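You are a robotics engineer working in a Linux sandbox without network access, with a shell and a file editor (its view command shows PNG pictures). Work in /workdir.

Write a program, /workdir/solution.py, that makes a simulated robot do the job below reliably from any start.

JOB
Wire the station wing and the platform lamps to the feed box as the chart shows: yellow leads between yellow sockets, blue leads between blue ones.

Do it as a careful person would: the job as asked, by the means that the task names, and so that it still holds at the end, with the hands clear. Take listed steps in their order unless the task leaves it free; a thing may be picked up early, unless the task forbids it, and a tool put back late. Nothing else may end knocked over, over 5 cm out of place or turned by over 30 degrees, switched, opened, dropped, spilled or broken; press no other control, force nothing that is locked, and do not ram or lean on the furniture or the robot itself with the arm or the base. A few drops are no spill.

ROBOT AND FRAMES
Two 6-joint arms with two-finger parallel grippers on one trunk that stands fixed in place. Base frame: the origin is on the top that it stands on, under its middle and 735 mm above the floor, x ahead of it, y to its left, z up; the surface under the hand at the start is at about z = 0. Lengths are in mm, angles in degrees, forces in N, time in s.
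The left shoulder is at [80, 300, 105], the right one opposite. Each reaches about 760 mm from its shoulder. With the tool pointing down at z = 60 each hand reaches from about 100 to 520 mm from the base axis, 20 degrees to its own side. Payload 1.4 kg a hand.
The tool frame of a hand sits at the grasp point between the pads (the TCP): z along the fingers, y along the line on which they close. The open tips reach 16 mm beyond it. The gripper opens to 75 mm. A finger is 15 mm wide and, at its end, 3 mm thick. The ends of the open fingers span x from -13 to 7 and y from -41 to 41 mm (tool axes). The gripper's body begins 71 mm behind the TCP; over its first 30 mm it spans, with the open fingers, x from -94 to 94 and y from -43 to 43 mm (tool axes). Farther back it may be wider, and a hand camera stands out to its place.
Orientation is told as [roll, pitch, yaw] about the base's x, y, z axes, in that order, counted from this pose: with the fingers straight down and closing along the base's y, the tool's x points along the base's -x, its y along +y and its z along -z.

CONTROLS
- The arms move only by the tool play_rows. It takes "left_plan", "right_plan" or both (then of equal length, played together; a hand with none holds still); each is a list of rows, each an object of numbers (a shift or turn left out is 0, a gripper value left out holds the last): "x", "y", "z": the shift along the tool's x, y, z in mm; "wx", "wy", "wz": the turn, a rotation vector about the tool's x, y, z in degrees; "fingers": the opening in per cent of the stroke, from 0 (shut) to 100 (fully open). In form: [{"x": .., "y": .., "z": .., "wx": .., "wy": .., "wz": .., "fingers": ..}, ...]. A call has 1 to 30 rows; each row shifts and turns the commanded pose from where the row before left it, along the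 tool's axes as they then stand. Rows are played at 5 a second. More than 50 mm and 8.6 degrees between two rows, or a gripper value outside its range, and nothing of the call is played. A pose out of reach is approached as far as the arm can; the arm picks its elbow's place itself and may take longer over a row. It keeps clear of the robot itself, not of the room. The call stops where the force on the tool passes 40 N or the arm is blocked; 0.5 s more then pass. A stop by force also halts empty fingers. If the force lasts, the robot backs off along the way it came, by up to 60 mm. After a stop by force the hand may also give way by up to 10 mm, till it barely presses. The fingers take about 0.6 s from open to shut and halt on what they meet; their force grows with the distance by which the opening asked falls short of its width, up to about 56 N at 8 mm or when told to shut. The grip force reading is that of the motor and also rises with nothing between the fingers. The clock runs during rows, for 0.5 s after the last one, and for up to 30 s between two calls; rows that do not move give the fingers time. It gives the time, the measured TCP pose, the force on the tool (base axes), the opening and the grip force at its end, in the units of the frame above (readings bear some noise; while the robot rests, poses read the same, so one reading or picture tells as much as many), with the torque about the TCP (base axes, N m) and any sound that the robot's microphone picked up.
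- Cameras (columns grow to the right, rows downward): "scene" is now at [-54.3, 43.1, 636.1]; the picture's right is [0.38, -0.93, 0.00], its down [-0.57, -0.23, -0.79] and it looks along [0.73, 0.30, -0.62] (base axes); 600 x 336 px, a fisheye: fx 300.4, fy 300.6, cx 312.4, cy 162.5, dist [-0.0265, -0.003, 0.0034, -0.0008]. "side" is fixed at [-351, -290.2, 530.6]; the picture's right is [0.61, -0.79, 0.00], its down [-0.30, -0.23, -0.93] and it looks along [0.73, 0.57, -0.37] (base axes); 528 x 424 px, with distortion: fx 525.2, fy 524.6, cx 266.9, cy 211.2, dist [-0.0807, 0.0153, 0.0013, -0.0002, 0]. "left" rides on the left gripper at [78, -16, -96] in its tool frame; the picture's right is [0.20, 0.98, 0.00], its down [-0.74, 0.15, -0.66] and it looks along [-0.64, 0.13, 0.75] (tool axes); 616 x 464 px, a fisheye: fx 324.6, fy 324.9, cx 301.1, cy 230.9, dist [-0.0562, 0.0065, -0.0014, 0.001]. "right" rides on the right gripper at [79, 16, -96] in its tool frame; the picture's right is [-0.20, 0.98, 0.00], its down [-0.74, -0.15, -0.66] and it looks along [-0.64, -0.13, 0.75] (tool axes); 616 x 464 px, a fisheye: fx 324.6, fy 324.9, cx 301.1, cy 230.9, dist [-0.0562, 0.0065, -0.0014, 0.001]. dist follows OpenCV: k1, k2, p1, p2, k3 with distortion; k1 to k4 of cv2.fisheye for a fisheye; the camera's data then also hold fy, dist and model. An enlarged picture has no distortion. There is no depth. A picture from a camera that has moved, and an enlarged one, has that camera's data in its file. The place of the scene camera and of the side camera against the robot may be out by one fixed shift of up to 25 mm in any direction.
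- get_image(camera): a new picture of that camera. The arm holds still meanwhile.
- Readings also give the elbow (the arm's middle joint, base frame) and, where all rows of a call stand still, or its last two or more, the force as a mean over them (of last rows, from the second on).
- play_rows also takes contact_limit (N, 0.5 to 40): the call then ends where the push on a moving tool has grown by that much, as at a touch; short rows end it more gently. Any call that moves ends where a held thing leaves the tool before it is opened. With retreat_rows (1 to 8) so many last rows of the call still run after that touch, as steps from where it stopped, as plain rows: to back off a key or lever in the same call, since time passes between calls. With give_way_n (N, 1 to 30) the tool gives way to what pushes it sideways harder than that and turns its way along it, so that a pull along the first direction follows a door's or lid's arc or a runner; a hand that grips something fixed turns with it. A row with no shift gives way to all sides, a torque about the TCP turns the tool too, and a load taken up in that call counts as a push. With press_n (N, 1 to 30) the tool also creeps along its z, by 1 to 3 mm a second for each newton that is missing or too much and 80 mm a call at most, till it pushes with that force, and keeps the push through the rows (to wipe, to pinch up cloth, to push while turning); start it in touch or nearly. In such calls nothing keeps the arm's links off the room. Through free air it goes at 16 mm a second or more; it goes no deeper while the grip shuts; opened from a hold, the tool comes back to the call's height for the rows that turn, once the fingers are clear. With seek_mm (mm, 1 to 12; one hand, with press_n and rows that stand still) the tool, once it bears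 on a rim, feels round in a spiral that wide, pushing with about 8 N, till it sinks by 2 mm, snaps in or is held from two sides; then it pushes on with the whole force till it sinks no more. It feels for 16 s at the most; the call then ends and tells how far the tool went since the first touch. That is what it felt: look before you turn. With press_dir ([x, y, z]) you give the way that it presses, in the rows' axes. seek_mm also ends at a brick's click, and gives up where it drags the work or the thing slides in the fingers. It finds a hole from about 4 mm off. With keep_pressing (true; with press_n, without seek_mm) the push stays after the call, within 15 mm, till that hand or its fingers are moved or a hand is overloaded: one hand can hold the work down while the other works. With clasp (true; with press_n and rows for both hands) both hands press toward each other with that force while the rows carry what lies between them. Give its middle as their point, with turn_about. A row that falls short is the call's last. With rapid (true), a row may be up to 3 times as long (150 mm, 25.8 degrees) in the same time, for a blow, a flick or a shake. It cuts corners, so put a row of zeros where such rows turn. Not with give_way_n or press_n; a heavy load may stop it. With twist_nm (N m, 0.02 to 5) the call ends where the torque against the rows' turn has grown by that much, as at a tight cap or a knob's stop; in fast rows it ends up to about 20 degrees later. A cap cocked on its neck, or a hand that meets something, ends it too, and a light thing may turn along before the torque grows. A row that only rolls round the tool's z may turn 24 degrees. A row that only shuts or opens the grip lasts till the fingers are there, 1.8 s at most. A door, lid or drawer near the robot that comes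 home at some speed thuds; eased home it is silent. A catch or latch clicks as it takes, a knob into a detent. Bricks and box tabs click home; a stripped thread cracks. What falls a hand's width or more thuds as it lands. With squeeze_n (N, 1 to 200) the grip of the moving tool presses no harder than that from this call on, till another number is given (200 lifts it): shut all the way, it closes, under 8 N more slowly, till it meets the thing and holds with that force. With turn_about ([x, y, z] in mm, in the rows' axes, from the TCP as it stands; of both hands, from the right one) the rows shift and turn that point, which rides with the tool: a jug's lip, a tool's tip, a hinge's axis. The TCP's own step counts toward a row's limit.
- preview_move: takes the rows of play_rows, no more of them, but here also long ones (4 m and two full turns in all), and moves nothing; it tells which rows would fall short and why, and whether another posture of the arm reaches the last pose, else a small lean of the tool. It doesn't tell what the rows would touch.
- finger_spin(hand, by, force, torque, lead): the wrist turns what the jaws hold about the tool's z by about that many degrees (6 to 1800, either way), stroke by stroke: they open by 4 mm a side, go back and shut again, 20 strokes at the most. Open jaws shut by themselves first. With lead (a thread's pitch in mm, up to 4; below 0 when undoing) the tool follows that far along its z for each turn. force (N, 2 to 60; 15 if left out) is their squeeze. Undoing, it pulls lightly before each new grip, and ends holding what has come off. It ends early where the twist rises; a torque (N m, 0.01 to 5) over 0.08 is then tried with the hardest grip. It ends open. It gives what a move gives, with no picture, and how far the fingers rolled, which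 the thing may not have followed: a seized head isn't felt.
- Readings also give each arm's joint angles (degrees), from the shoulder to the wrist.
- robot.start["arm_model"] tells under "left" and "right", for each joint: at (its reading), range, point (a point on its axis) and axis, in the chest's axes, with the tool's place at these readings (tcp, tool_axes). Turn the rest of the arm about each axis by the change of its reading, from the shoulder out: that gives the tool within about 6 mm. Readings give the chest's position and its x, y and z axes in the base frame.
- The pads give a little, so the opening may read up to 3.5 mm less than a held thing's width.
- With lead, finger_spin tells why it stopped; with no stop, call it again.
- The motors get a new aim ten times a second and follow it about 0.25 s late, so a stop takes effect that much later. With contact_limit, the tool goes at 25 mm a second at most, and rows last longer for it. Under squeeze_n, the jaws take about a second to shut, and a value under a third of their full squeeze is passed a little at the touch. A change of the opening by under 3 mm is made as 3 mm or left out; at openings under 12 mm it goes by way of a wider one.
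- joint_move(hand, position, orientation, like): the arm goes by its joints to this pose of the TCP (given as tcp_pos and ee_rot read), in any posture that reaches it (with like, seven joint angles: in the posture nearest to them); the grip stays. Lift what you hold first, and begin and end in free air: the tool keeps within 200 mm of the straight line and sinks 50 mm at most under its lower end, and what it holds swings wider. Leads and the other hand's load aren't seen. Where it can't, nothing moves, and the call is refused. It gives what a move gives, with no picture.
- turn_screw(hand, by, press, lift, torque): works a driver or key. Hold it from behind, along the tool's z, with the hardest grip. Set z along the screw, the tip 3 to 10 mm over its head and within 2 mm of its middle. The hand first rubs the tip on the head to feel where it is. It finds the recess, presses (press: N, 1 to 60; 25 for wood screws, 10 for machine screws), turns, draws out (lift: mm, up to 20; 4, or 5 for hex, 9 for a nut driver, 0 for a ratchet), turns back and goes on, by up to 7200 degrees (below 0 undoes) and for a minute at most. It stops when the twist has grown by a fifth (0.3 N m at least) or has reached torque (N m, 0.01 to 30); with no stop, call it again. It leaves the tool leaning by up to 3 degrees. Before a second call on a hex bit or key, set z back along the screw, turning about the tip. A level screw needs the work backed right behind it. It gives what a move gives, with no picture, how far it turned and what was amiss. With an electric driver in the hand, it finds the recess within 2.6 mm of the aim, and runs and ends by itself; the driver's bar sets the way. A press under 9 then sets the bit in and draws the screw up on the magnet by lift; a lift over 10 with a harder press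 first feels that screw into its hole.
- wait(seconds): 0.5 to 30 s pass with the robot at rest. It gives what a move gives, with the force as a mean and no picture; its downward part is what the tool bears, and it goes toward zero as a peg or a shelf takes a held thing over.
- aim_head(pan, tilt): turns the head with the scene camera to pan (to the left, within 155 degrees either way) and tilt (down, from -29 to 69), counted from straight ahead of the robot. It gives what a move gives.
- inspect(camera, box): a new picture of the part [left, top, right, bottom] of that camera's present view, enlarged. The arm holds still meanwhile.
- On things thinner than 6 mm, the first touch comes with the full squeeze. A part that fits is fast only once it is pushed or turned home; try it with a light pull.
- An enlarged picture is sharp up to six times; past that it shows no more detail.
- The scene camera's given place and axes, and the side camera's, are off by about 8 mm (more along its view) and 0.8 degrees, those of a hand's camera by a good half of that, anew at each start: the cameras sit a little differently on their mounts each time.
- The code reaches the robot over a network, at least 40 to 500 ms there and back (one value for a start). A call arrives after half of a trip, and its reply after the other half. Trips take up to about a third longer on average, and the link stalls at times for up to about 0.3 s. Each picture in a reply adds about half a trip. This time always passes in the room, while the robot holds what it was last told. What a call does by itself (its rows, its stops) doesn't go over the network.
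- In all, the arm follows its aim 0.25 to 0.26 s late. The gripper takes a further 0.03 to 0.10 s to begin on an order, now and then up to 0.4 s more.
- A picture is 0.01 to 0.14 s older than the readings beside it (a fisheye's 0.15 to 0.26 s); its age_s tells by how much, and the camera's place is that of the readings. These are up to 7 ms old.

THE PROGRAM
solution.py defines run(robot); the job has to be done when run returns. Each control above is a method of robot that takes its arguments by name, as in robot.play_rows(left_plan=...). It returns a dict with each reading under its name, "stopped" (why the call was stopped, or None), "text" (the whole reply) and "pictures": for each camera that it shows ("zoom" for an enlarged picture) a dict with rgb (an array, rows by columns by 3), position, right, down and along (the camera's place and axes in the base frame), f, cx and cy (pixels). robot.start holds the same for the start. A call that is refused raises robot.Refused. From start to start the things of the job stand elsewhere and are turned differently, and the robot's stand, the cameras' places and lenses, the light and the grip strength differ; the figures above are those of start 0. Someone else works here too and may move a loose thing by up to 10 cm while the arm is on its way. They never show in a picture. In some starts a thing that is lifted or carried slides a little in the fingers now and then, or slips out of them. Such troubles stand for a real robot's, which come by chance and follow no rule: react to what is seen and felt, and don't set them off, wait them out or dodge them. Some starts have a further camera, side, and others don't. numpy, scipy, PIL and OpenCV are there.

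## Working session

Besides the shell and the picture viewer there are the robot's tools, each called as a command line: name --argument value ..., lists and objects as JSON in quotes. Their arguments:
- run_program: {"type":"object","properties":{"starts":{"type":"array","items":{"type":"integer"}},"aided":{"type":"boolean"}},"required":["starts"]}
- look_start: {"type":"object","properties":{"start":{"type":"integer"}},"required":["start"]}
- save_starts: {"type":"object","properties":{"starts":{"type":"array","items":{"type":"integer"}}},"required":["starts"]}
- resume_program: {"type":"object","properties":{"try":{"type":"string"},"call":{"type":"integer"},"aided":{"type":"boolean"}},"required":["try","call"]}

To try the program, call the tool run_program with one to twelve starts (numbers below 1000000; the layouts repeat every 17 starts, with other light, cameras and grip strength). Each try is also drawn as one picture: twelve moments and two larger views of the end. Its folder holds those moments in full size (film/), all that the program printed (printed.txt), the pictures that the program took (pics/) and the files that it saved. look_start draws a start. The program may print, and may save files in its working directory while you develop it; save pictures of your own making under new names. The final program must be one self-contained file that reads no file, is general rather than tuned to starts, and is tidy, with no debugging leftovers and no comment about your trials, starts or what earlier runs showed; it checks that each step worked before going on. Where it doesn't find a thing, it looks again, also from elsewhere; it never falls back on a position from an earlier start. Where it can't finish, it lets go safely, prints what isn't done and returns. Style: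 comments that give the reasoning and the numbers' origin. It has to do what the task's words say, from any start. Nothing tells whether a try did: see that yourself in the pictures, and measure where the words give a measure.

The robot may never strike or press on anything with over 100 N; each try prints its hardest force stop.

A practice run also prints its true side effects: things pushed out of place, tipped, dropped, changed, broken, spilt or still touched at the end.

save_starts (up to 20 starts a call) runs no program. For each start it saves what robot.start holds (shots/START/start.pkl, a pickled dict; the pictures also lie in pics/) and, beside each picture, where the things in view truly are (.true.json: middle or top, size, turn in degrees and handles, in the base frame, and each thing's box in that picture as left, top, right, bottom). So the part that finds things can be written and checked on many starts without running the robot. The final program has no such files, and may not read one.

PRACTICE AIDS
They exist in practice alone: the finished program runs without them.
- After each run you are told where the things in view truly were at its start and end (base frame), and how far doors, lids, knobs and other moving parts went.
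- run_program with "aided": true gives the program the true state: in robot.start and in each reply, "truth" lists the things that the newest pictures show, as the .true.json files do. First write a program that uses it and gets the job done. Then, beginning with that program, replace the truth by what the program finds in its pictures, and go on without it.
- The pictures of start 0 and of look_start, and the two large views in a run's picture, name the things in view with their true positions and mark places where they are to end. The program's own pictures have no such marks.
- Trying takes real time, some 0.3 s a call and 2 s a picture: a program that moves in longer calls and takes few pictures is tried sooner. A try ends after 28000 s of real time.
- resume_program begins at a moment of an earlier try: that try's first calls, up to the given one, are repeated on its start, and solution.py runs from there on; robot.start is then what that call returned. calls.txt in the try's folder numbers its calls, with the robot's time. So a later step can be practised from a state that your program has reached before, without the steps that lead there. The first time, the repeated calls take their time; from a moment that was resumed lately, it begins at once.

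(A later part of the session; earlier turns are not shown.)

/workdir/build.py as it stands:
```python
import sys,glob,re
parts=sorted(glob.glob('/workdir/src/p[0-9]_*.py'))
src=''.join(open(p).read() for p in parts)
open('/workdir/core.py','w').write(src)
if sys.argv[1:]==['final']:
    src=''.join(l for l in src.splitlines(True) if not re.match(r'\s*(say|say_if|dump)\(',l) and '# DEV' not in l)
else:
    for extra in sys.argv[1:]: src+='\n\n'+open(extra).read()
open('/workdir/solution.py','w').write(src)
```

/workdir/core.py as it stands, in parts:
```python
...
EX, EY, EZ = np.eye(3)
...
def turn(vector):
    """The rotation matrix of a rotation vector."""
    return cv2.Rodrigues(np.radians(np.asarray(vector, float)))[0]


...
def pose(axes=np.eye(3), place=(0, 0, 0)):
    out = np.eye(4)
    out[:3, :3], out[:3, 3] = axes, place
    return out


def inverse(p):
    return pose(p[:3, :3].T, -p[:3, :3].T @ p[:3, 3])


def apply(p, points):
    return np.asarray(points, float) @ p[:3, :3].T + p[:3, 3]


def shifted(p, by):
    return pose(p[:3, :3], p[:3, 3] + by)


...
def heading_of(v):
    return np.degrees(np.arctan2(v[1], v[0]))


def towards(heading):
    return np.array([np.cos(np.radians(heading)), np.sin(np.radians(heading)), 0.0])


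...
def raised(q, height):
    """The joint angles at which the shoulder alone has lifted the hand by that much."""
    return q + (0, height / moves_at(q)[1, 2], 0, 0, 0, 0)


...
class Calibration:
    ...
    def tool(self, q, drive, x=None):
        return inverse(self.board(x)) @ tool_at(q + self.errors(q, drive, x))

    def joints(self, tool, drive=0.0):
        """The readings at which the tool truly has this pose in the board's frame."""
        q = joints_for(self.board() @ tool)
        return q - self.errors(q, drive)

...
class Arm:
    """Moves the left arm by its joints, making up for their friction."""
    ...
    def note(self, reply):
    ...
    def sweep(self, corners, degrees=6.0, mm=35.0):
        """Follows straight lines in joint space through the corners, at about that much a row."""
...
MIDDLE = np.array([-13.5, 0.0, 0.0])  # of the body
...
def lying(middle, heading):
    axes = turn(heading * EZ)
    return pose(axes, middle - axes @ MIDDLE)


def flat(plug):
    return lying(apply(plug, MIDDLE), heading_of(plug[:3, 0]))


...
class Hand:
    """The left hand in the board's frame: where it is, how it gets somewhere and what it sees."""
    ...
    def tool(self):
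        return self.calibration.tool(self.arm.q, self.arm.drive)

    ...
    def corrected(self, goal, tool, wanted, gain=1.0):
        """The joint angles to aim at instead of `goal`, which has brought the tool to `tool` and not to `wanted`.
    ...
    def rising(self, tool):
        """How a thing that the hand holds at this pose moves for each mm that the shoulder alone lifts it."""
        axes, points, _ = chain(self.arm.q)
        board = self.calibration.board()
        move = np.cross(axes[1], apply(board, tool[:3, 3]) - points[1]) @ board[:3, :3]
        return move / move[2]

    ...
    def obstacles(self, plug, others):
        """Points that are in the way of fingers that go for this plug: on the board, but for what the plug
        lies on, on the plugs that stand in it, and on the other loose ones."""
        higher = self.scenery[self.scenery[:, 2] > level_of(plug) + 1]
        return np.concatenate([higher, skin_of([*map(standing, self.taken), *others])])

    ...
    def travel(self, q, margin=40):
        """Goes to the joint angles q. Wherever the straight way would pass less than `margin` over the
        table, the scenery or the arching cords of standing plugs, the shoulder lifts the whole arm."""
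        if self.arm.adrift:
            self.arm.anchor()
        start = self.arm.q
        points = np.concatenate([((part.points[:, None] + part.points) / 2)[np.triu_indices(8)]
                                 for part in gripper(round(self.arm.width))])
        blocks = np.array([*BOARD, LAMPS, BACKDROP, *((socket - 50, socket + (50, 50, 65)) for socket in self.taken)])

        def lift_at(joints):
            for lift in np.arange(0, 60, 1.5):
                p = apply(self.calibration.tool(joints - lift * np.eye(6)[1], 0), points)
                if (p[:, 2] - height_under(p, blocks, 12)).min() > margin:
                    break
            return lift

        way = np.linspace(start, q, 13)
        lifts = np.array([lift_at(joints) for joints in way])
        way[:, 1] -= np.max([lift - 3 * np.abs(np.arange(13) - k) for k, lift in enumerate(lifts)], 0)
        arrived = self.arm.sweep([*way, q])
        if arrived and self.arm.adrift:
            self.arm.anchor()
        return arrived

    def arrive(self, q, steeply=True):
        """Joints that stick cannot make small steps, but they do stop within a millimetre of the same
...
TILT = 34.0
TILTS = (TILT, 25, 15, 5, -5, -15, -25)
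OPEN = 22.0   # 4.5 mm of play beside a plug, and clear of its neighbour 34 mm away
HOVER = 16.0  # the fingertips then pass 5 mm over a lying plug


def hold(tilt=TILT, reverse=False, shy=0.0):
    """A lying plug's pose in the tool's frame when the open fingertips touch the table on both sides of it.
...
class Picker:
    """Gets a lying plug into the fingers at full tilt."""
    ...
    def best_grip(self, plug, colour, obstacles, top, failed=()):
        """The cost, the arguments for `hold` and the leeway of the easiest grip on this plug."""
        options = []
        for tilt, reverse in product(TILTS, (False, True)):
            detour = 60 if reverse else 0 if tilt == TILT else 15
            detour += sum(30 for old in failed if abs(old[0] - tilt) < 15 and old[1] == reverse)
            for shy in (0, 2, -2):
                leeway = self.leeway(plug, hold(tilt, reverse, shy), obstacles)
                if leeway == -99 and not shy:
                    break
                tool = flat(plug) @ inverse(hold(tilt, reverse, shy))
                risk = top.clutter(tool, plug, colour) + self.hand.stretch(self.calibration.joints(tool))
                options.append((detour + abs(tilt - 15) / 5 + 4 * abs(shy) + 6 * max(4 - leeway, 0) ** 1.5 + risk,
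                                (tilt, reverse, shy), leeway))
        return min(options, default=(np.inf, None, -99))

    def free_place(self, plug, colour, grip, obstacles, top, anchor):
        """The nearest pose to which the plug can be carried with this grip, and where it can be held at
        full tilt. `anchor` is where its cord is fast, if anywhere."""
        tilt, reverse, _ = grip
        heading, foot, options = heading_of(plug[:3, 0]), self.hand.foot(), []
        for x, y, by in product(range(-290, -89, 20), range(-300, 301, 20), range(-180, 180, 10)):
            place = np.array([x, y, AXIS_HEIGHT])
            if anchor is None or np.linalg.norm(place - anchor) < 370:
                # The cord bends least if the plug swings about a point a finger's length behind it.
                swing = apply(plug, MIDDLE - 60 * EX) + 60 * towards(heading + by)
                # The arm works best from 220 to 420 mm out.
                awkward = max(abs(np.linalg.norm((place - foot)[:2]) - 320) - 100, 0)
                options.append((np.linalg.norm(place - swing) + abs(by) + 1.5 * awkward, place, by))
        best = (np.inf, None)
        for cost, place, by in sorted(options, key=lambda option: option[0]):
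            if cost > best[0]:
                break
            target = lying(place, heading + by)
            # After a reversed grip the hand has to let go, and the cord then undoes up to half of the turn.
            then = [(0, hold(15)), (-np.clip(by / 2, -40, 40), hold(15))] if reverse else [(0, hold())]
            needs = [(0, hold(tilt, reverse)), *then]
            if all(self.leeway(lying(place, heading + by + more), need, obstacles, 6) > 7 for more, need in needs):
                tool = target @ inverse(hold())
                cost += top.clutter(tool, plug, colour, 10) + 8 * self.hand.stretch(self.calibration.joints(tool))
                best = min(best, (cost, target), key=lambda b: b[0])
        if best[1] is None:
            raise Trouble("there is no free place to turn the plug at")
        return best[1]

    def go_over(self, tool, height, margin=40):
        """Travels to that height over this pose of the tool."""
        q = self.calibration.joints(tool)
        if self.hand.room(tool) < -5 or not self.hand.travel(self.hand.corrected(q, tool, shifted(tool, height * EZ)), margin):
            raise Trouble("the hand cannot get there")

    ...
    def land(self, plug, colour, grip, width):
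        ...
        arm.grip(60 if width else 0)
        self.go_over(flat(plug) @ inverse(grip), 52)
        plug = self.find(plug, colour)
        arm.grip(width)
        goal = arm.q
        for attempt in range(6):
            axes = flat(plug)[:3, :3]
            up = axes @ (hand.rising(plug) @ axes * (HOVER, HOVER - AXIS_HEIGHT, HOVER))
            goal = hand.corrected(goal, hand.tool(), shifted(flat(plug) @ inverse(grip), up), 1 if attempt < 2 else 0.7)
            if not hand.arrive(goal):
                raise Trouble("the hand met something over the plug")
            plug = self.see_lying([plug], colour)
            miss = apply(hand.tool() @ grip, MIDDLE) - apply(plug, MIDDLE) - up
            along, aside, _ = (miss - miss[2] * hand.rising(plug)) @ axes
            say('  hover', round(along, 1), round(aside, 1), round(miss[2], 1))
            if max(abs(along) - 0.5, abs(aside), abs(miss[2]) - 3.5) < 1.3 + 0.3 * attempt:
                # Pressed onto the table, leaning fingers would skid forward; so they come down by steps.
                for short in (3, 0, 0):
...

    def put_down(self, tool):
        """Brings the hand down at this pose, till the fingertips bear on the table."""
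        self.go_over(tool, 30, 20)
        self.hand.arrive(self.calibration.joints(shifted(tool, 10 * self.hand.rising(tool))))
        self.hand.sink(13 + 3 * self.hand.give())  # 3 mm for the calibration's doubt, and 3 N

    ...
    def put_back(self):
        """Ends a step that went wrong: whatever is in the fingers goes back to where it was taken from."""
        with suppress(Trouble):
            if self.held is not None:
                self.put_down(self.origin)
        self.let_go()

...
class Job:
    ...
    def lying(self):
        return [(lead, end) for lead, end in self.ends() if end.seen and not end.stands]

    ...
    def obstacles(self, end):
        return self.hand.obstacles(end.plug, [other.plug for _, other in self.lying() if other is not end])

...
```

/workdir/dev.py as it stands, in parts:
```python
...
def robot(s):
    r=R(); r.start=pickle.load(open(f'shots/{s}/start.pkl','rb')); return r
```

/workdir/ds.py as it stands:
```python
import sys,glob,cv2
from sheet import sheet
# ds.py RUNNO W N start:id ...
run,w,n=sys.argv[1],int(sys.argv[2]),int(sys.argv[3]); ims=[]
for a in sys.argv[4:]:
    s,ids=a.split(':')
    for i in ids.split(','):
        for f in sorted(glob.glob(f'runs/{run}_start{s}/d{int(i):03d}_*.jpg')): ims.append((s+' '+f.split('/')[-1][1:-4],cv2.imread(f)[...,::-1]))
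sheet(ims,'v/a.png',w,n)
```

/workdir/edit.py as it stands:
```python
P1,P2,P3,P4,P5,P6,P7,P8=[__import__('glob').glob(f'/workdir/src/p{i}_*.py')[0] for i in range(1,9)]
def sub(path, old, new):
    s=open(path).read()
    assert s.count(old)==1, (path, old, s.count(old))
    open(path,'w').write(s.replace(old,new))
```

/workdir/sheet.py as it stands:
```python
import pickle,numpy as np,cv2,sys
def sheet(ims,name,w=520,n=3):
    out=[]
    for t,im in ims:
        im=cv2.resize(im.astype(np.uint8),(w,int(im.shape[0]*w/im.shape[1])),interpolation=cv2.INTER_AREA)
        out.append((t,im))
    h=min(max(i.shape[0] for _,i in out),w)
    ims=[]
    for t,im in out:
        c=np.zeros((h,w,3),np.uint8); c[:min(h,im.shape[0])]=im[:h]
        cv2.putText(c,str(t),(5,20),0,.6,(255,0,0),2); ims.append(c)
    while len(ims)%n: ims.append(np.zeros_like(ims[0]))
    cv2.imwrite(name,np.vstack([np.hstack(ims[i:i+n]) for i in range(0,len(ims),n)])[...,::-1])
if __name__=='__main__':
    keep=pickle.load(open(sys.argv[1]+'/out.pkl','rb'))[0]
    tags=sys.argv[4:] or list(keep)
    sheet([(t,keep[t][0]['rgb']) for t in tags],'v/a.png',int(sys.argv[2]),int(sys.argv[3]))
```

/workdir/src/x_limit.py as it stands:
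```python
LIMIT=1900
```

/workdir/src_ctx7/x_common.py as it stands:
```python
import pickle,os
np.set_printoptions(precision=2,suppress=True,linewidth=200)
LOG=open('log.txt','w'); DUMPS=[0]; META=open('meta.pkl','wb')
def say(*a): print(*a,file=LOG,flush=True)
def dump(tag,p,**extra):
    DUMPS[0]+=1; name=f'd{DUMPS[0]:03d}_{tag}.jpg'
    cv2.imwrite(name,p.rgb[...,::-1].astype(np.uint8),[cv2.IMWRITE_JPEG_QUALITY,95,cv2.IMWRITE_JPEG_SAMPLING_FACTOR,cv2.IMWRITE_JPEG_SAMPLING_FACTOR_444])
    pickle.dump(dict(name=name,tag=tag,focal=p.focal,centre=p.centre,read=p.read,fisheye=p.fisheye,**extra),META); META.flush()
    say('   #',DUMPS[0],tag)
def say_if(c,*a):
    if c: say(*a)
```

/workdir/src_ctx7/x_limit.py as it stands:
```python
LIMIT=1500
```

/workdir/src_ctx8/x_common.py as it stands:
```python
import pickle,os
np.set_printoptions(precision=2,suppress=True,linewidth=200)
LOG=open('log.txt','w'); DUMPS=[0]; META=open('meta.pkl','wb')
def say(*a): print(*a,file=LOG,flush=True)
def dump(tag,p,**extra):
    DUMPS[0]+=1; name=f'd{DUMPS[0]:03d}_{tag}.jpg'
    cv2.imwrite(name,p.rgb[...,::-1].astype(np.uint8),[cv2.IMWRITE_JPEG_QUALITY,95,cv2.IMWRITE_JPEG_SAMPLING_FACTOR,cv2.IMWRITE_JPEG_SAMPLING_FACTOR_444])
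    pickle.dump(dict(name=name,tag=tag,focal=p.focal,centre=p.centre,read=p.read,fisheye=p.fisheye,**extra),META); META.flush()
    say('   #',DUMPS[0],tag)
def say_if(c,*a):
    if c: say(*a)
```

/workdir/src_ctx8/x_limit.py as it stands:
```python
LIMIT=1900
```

View /workdir/v/a.png

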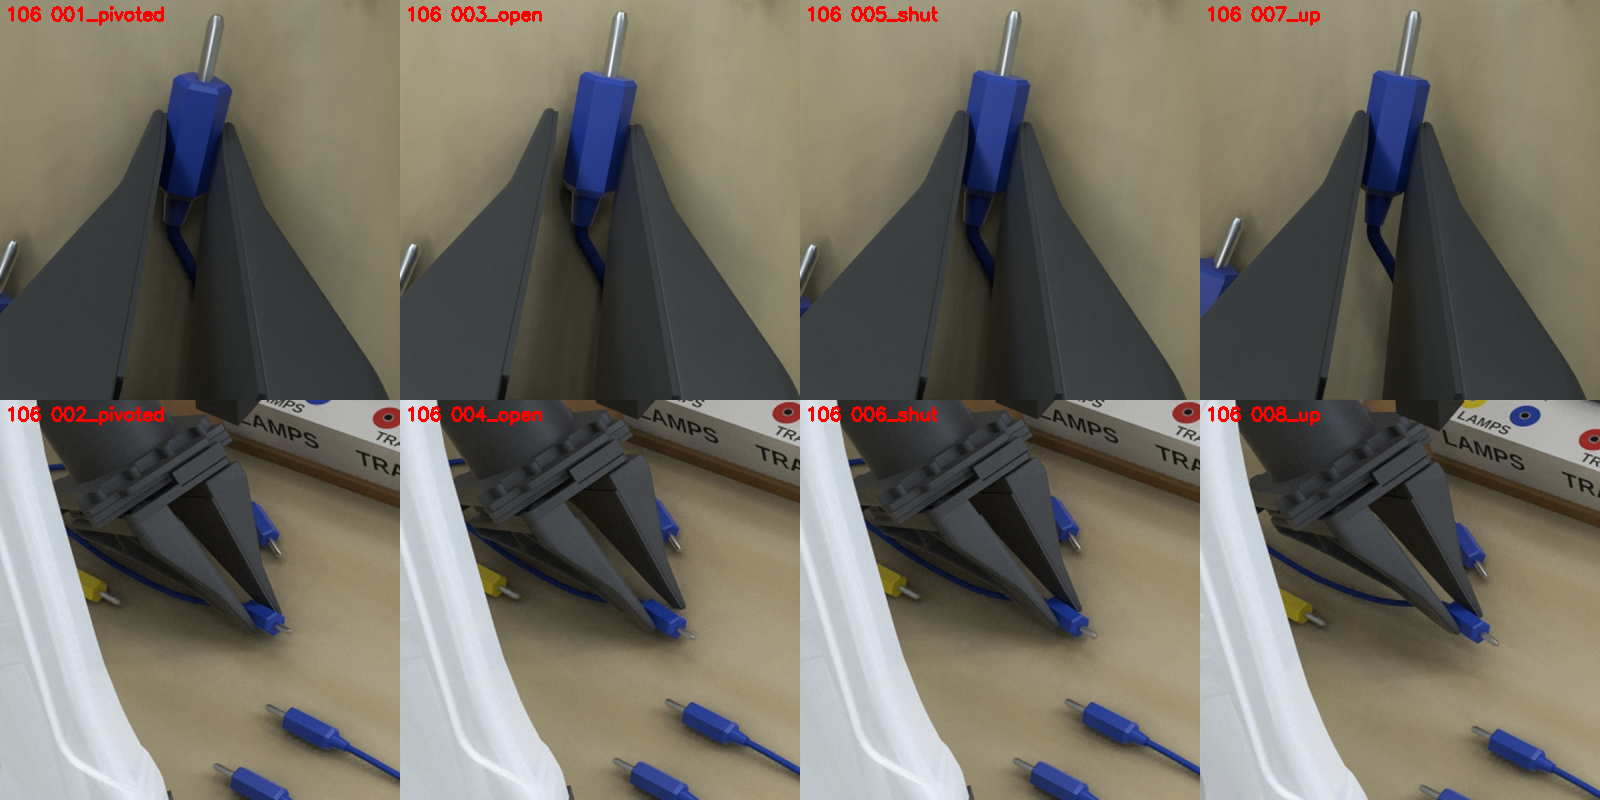

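```bash
cd /workdir && python3 - <<'EOF'
from edit import *
# safety net at the end of a travel
sub(P5,'''        if arrived and self.arm.adrift:
''','''        # In free air no joint lags by more than 2 degrees.
        if arrived and (self.arm.adrift or np.abs(self.arm.command - self.arm.q).max() > 2.8):
''')
# hover leaning as the shoulder lifts it
sub(P7,'''            goal = hand.corrected(goal, hand.tool(), shifted(flat(plug) @ inverse(grip), up), 1 if attempt < 2 else 0.7)
''','''            # The shoulder will also turn the hand on the way down, by up to 7 degrees.
            lean = self.calibration.tool(raised(self.calibration.joints(flat(plug) @ inverse(grip)), HOVER), 0)[:3, :3]
            wanted = pose(lean, apply(plug, MIDDLE) + up - lean @ apply(grip, MIDDLE))
            goal = hand.corrected(goal, hand.tool(), wanted, 1 if attempt < 2 else 0.7)
''')
sub(P7,'''    def put_down(self, tool):
        """Brings the hand down at this pose, till the fingertips bear on the table."""
        self.go_over(tool, 30, 20)
        self.hand.arrive(self.calibration.joints(shifted(tool, 10 * self.hand.rising(tool))))
''','''    def put_down(self, tool, draw=DRAW):
        """Brings the hand down at this pose, till the fingertips bear on the table. On the way it draws the plug
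        forward, low over the table: a cord that bent aside would get under a finger and tip the plug up."""
        behind = shifted(tool, -draw * flat(tool @ self.held)[:3, 0])
        self.go_over(behind, 30, 20)
        low = [raised(self.calibration.joints(place), 10) for place in (behind, tool)]
        self.arm.sweep(low, 3, 12)
        self.hand.arrive(low[1])
''')
sub(P7,'''                self.put_down(self.origin)
''','''                self.put_down(self.origin, 0)
''')
sub(P7,'''HOVER = 16.0  # the fingertips then pass 5 mm over a lying plug
''','''HOVER = 16.0  # the fingertips then pass 5 mm over a lying plug
DRAW = 35.0   # as much cord as has to lie straight to pass between the fingers
''')
sub(P7,'''                swing = apply(plug, MIDDLE - 60 * EX) + 60 * towards(heading + by)
''','''                swing = apply(plug, MIDDLE - 60 * EX) + (60 + DRAW / 2) * towards(heading + by)
''')
sub(P7,'''            then = [(0, hold(15)), (-np.clip(by / 2, -40, 40), hold(15))] if reverse else [(0, hold())]
            needs = [(0, hold(tilt, reverse)), *then]
''','''            then = [(0, hold(15)), (-np.clip(by / 2, -40, 40), hold(15))] if reverse else [(0, hold())]
            needs = [(0, hold(tilt, reverse)), *then, (0, hold(tilt, reverse) @ pose(place=(DRAW, 0, -10)))]
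''')
sub(P7,'''        for tilt, reverse in product(TILTS, (False, True)):
            detour = 60 if reverse else 0 if tilt == TILT else 15
''','''        for tilt, reverse in product((*TILTS, FAR_TILT), (False, True)):
            detour = 250 if tilt == FAR_TILT else 60 if reverse else 0 if tilt == TILT else 15
''')
sub(P7,'''TILTS = (TILT, 25, 15, 5, -5, -15, -25)
''','''TILTS = (TILT, 25, 15, 5, -5, -15, -25)
FAR_TILT = -38  # reaches 60 mm farther, but the camera all but lies on the table
''')
EOF
python3 build.py src/x_common.py src/x_limit.py
cat > fp.py <<'EOF'
from dev import *
import time
r=robot(0); arm=Arm(r)
class Top:
    def clutter(self,*a): return 0
for board,cases in ((pose(turn(-45.3*EZ),(481,193,0)),[((-74,51),-102,5),((-55,108),-104,-25),((-56,261),-157,-38),((-42,-74),119,34),((-129,133),-79,5),((-172,120),-120,5)]),(pose(np.eye(3),(421,379,0)),[((-57,39),-128,-25),((-146,122),-96,15)]),(pose(np.eye(3),(410,83,0)),[((-75,-14),117,5),((-85,86),-103,15)])):
    hand=Hand(r,arm,board); pk=Picker(hand)
    for xy,h,t in cases:
        plug=lying(np.array([*xy,5.6]),h); obs=hand.obstacles(plug,[]); t0=time.time()
        p=pk.free_place(plug,'blue',(t,t==34,0),obs,Top(),None)
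        print(xy,h,t,apply(p,MIDDLE).round(0),round(heading_of(p[:3,0])),round(time.time()-t0,1),pk.best_grip(plug,'blue',obs,Top()))
EOF
python3 fp.py
```

```text
(-74, 51) -102 5 [-90.   0.   6.] -72 0.5 (17.0, (5, False, 0), np.float64(14.313625901549672))
(-55, 108) -104 -25 [-90.  40.   6.] -64 0.7 (np.float64(19.096227102064766), (-5, False, 0), np.float64(9.858463024251117))
(-56, 261) -157 -38 [-190.  160.    6.] 163 1.1 (260.6, (-38, False, 0), np.float64(14.403681611935234))
(-42, -74) 119 34 [-90. -80.   6.] 119 0.2 (np.float64(75.5195755475544), (34.0, True, 2), np.float64(3.272954781810899))
(-129, 133) -79 5 [-110.  100.    6.] -49 0.3 (np.float64(17.04820773699566), (5, False, 0), np.float64(20.0))
(-172, 120) -120 5 [-110.  100.    6.] -50 0.7 (17.0, (5, False, 0), np.float64(20.0))
(-57, 39) -128 -25 [-150.   20.    6.] -128 0.4 (23.0, (-25, False, 0), np.float64(7.407150276819724))
(-146, 122) -96 15 [-150.  100.    6.] -96 0.2 (15.0, (15, False, 0), np.float64(20.0))
(-75, -14) 117 5 [-90.  40.   6.] 87 0.4 (17.0, (5, False, 0), np.float64(5.291243730809471))
(-85, 86) -103 15 [-110.   60.    6.] -103 0.2 (15.0, (15, False, 0), np.float64(12.162951929847553))
```

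```bash
cd /workdir && ls runs/023_start96 | sed -n 31,38p | tr '\n' ' '; python3 ds.py 024 400 4 113:33,34,36,37; cp v/a.png v/b.png; python3 ds.py 023 400 4 96:32,33,35,36; python3 -c "
import cv2,numpy as np
a,b=cv2.imread('v/b.png'),cv2.imread('v/a.png'); cv2.imwrite('v/a.png',np.vstack([a,b]))"
```

```text
d030_held.jpg d031_survey.jpg d032_find.jpg d033_lying.jpg d034_lying.jpg d035_lying.jpg d036_held.jpg d037_held.jpg 
```

View /workdir/v/a.png

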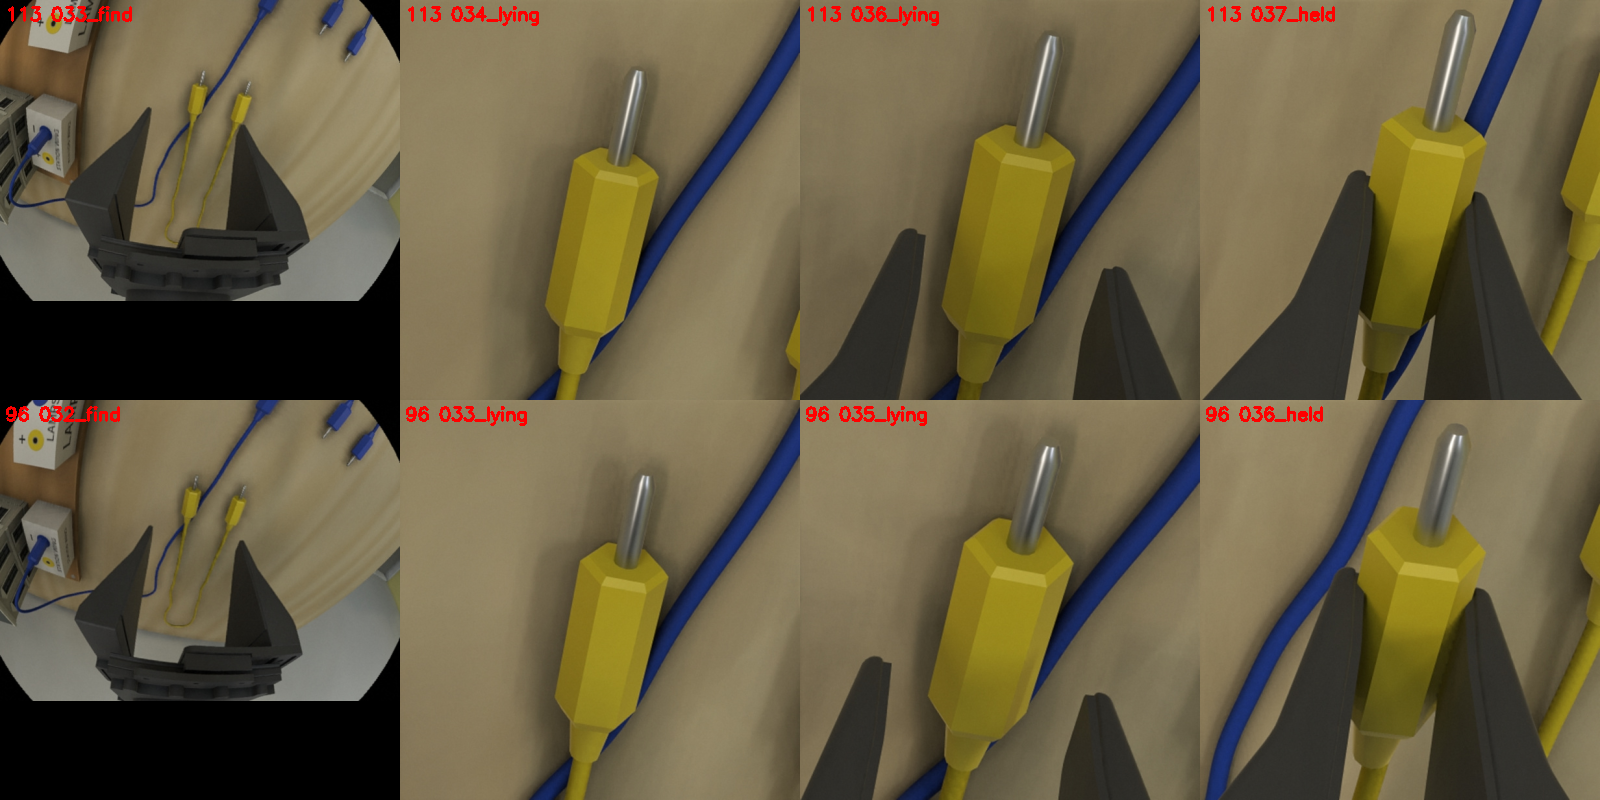

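```bash
cd /workdir && python3 build.py src/x_common.py src/x_limit.py && python3 -c "import ast;ast.parse(open('solution.py').read())" && tail -2 solution.py
```

```text
LIMIT=1900
```

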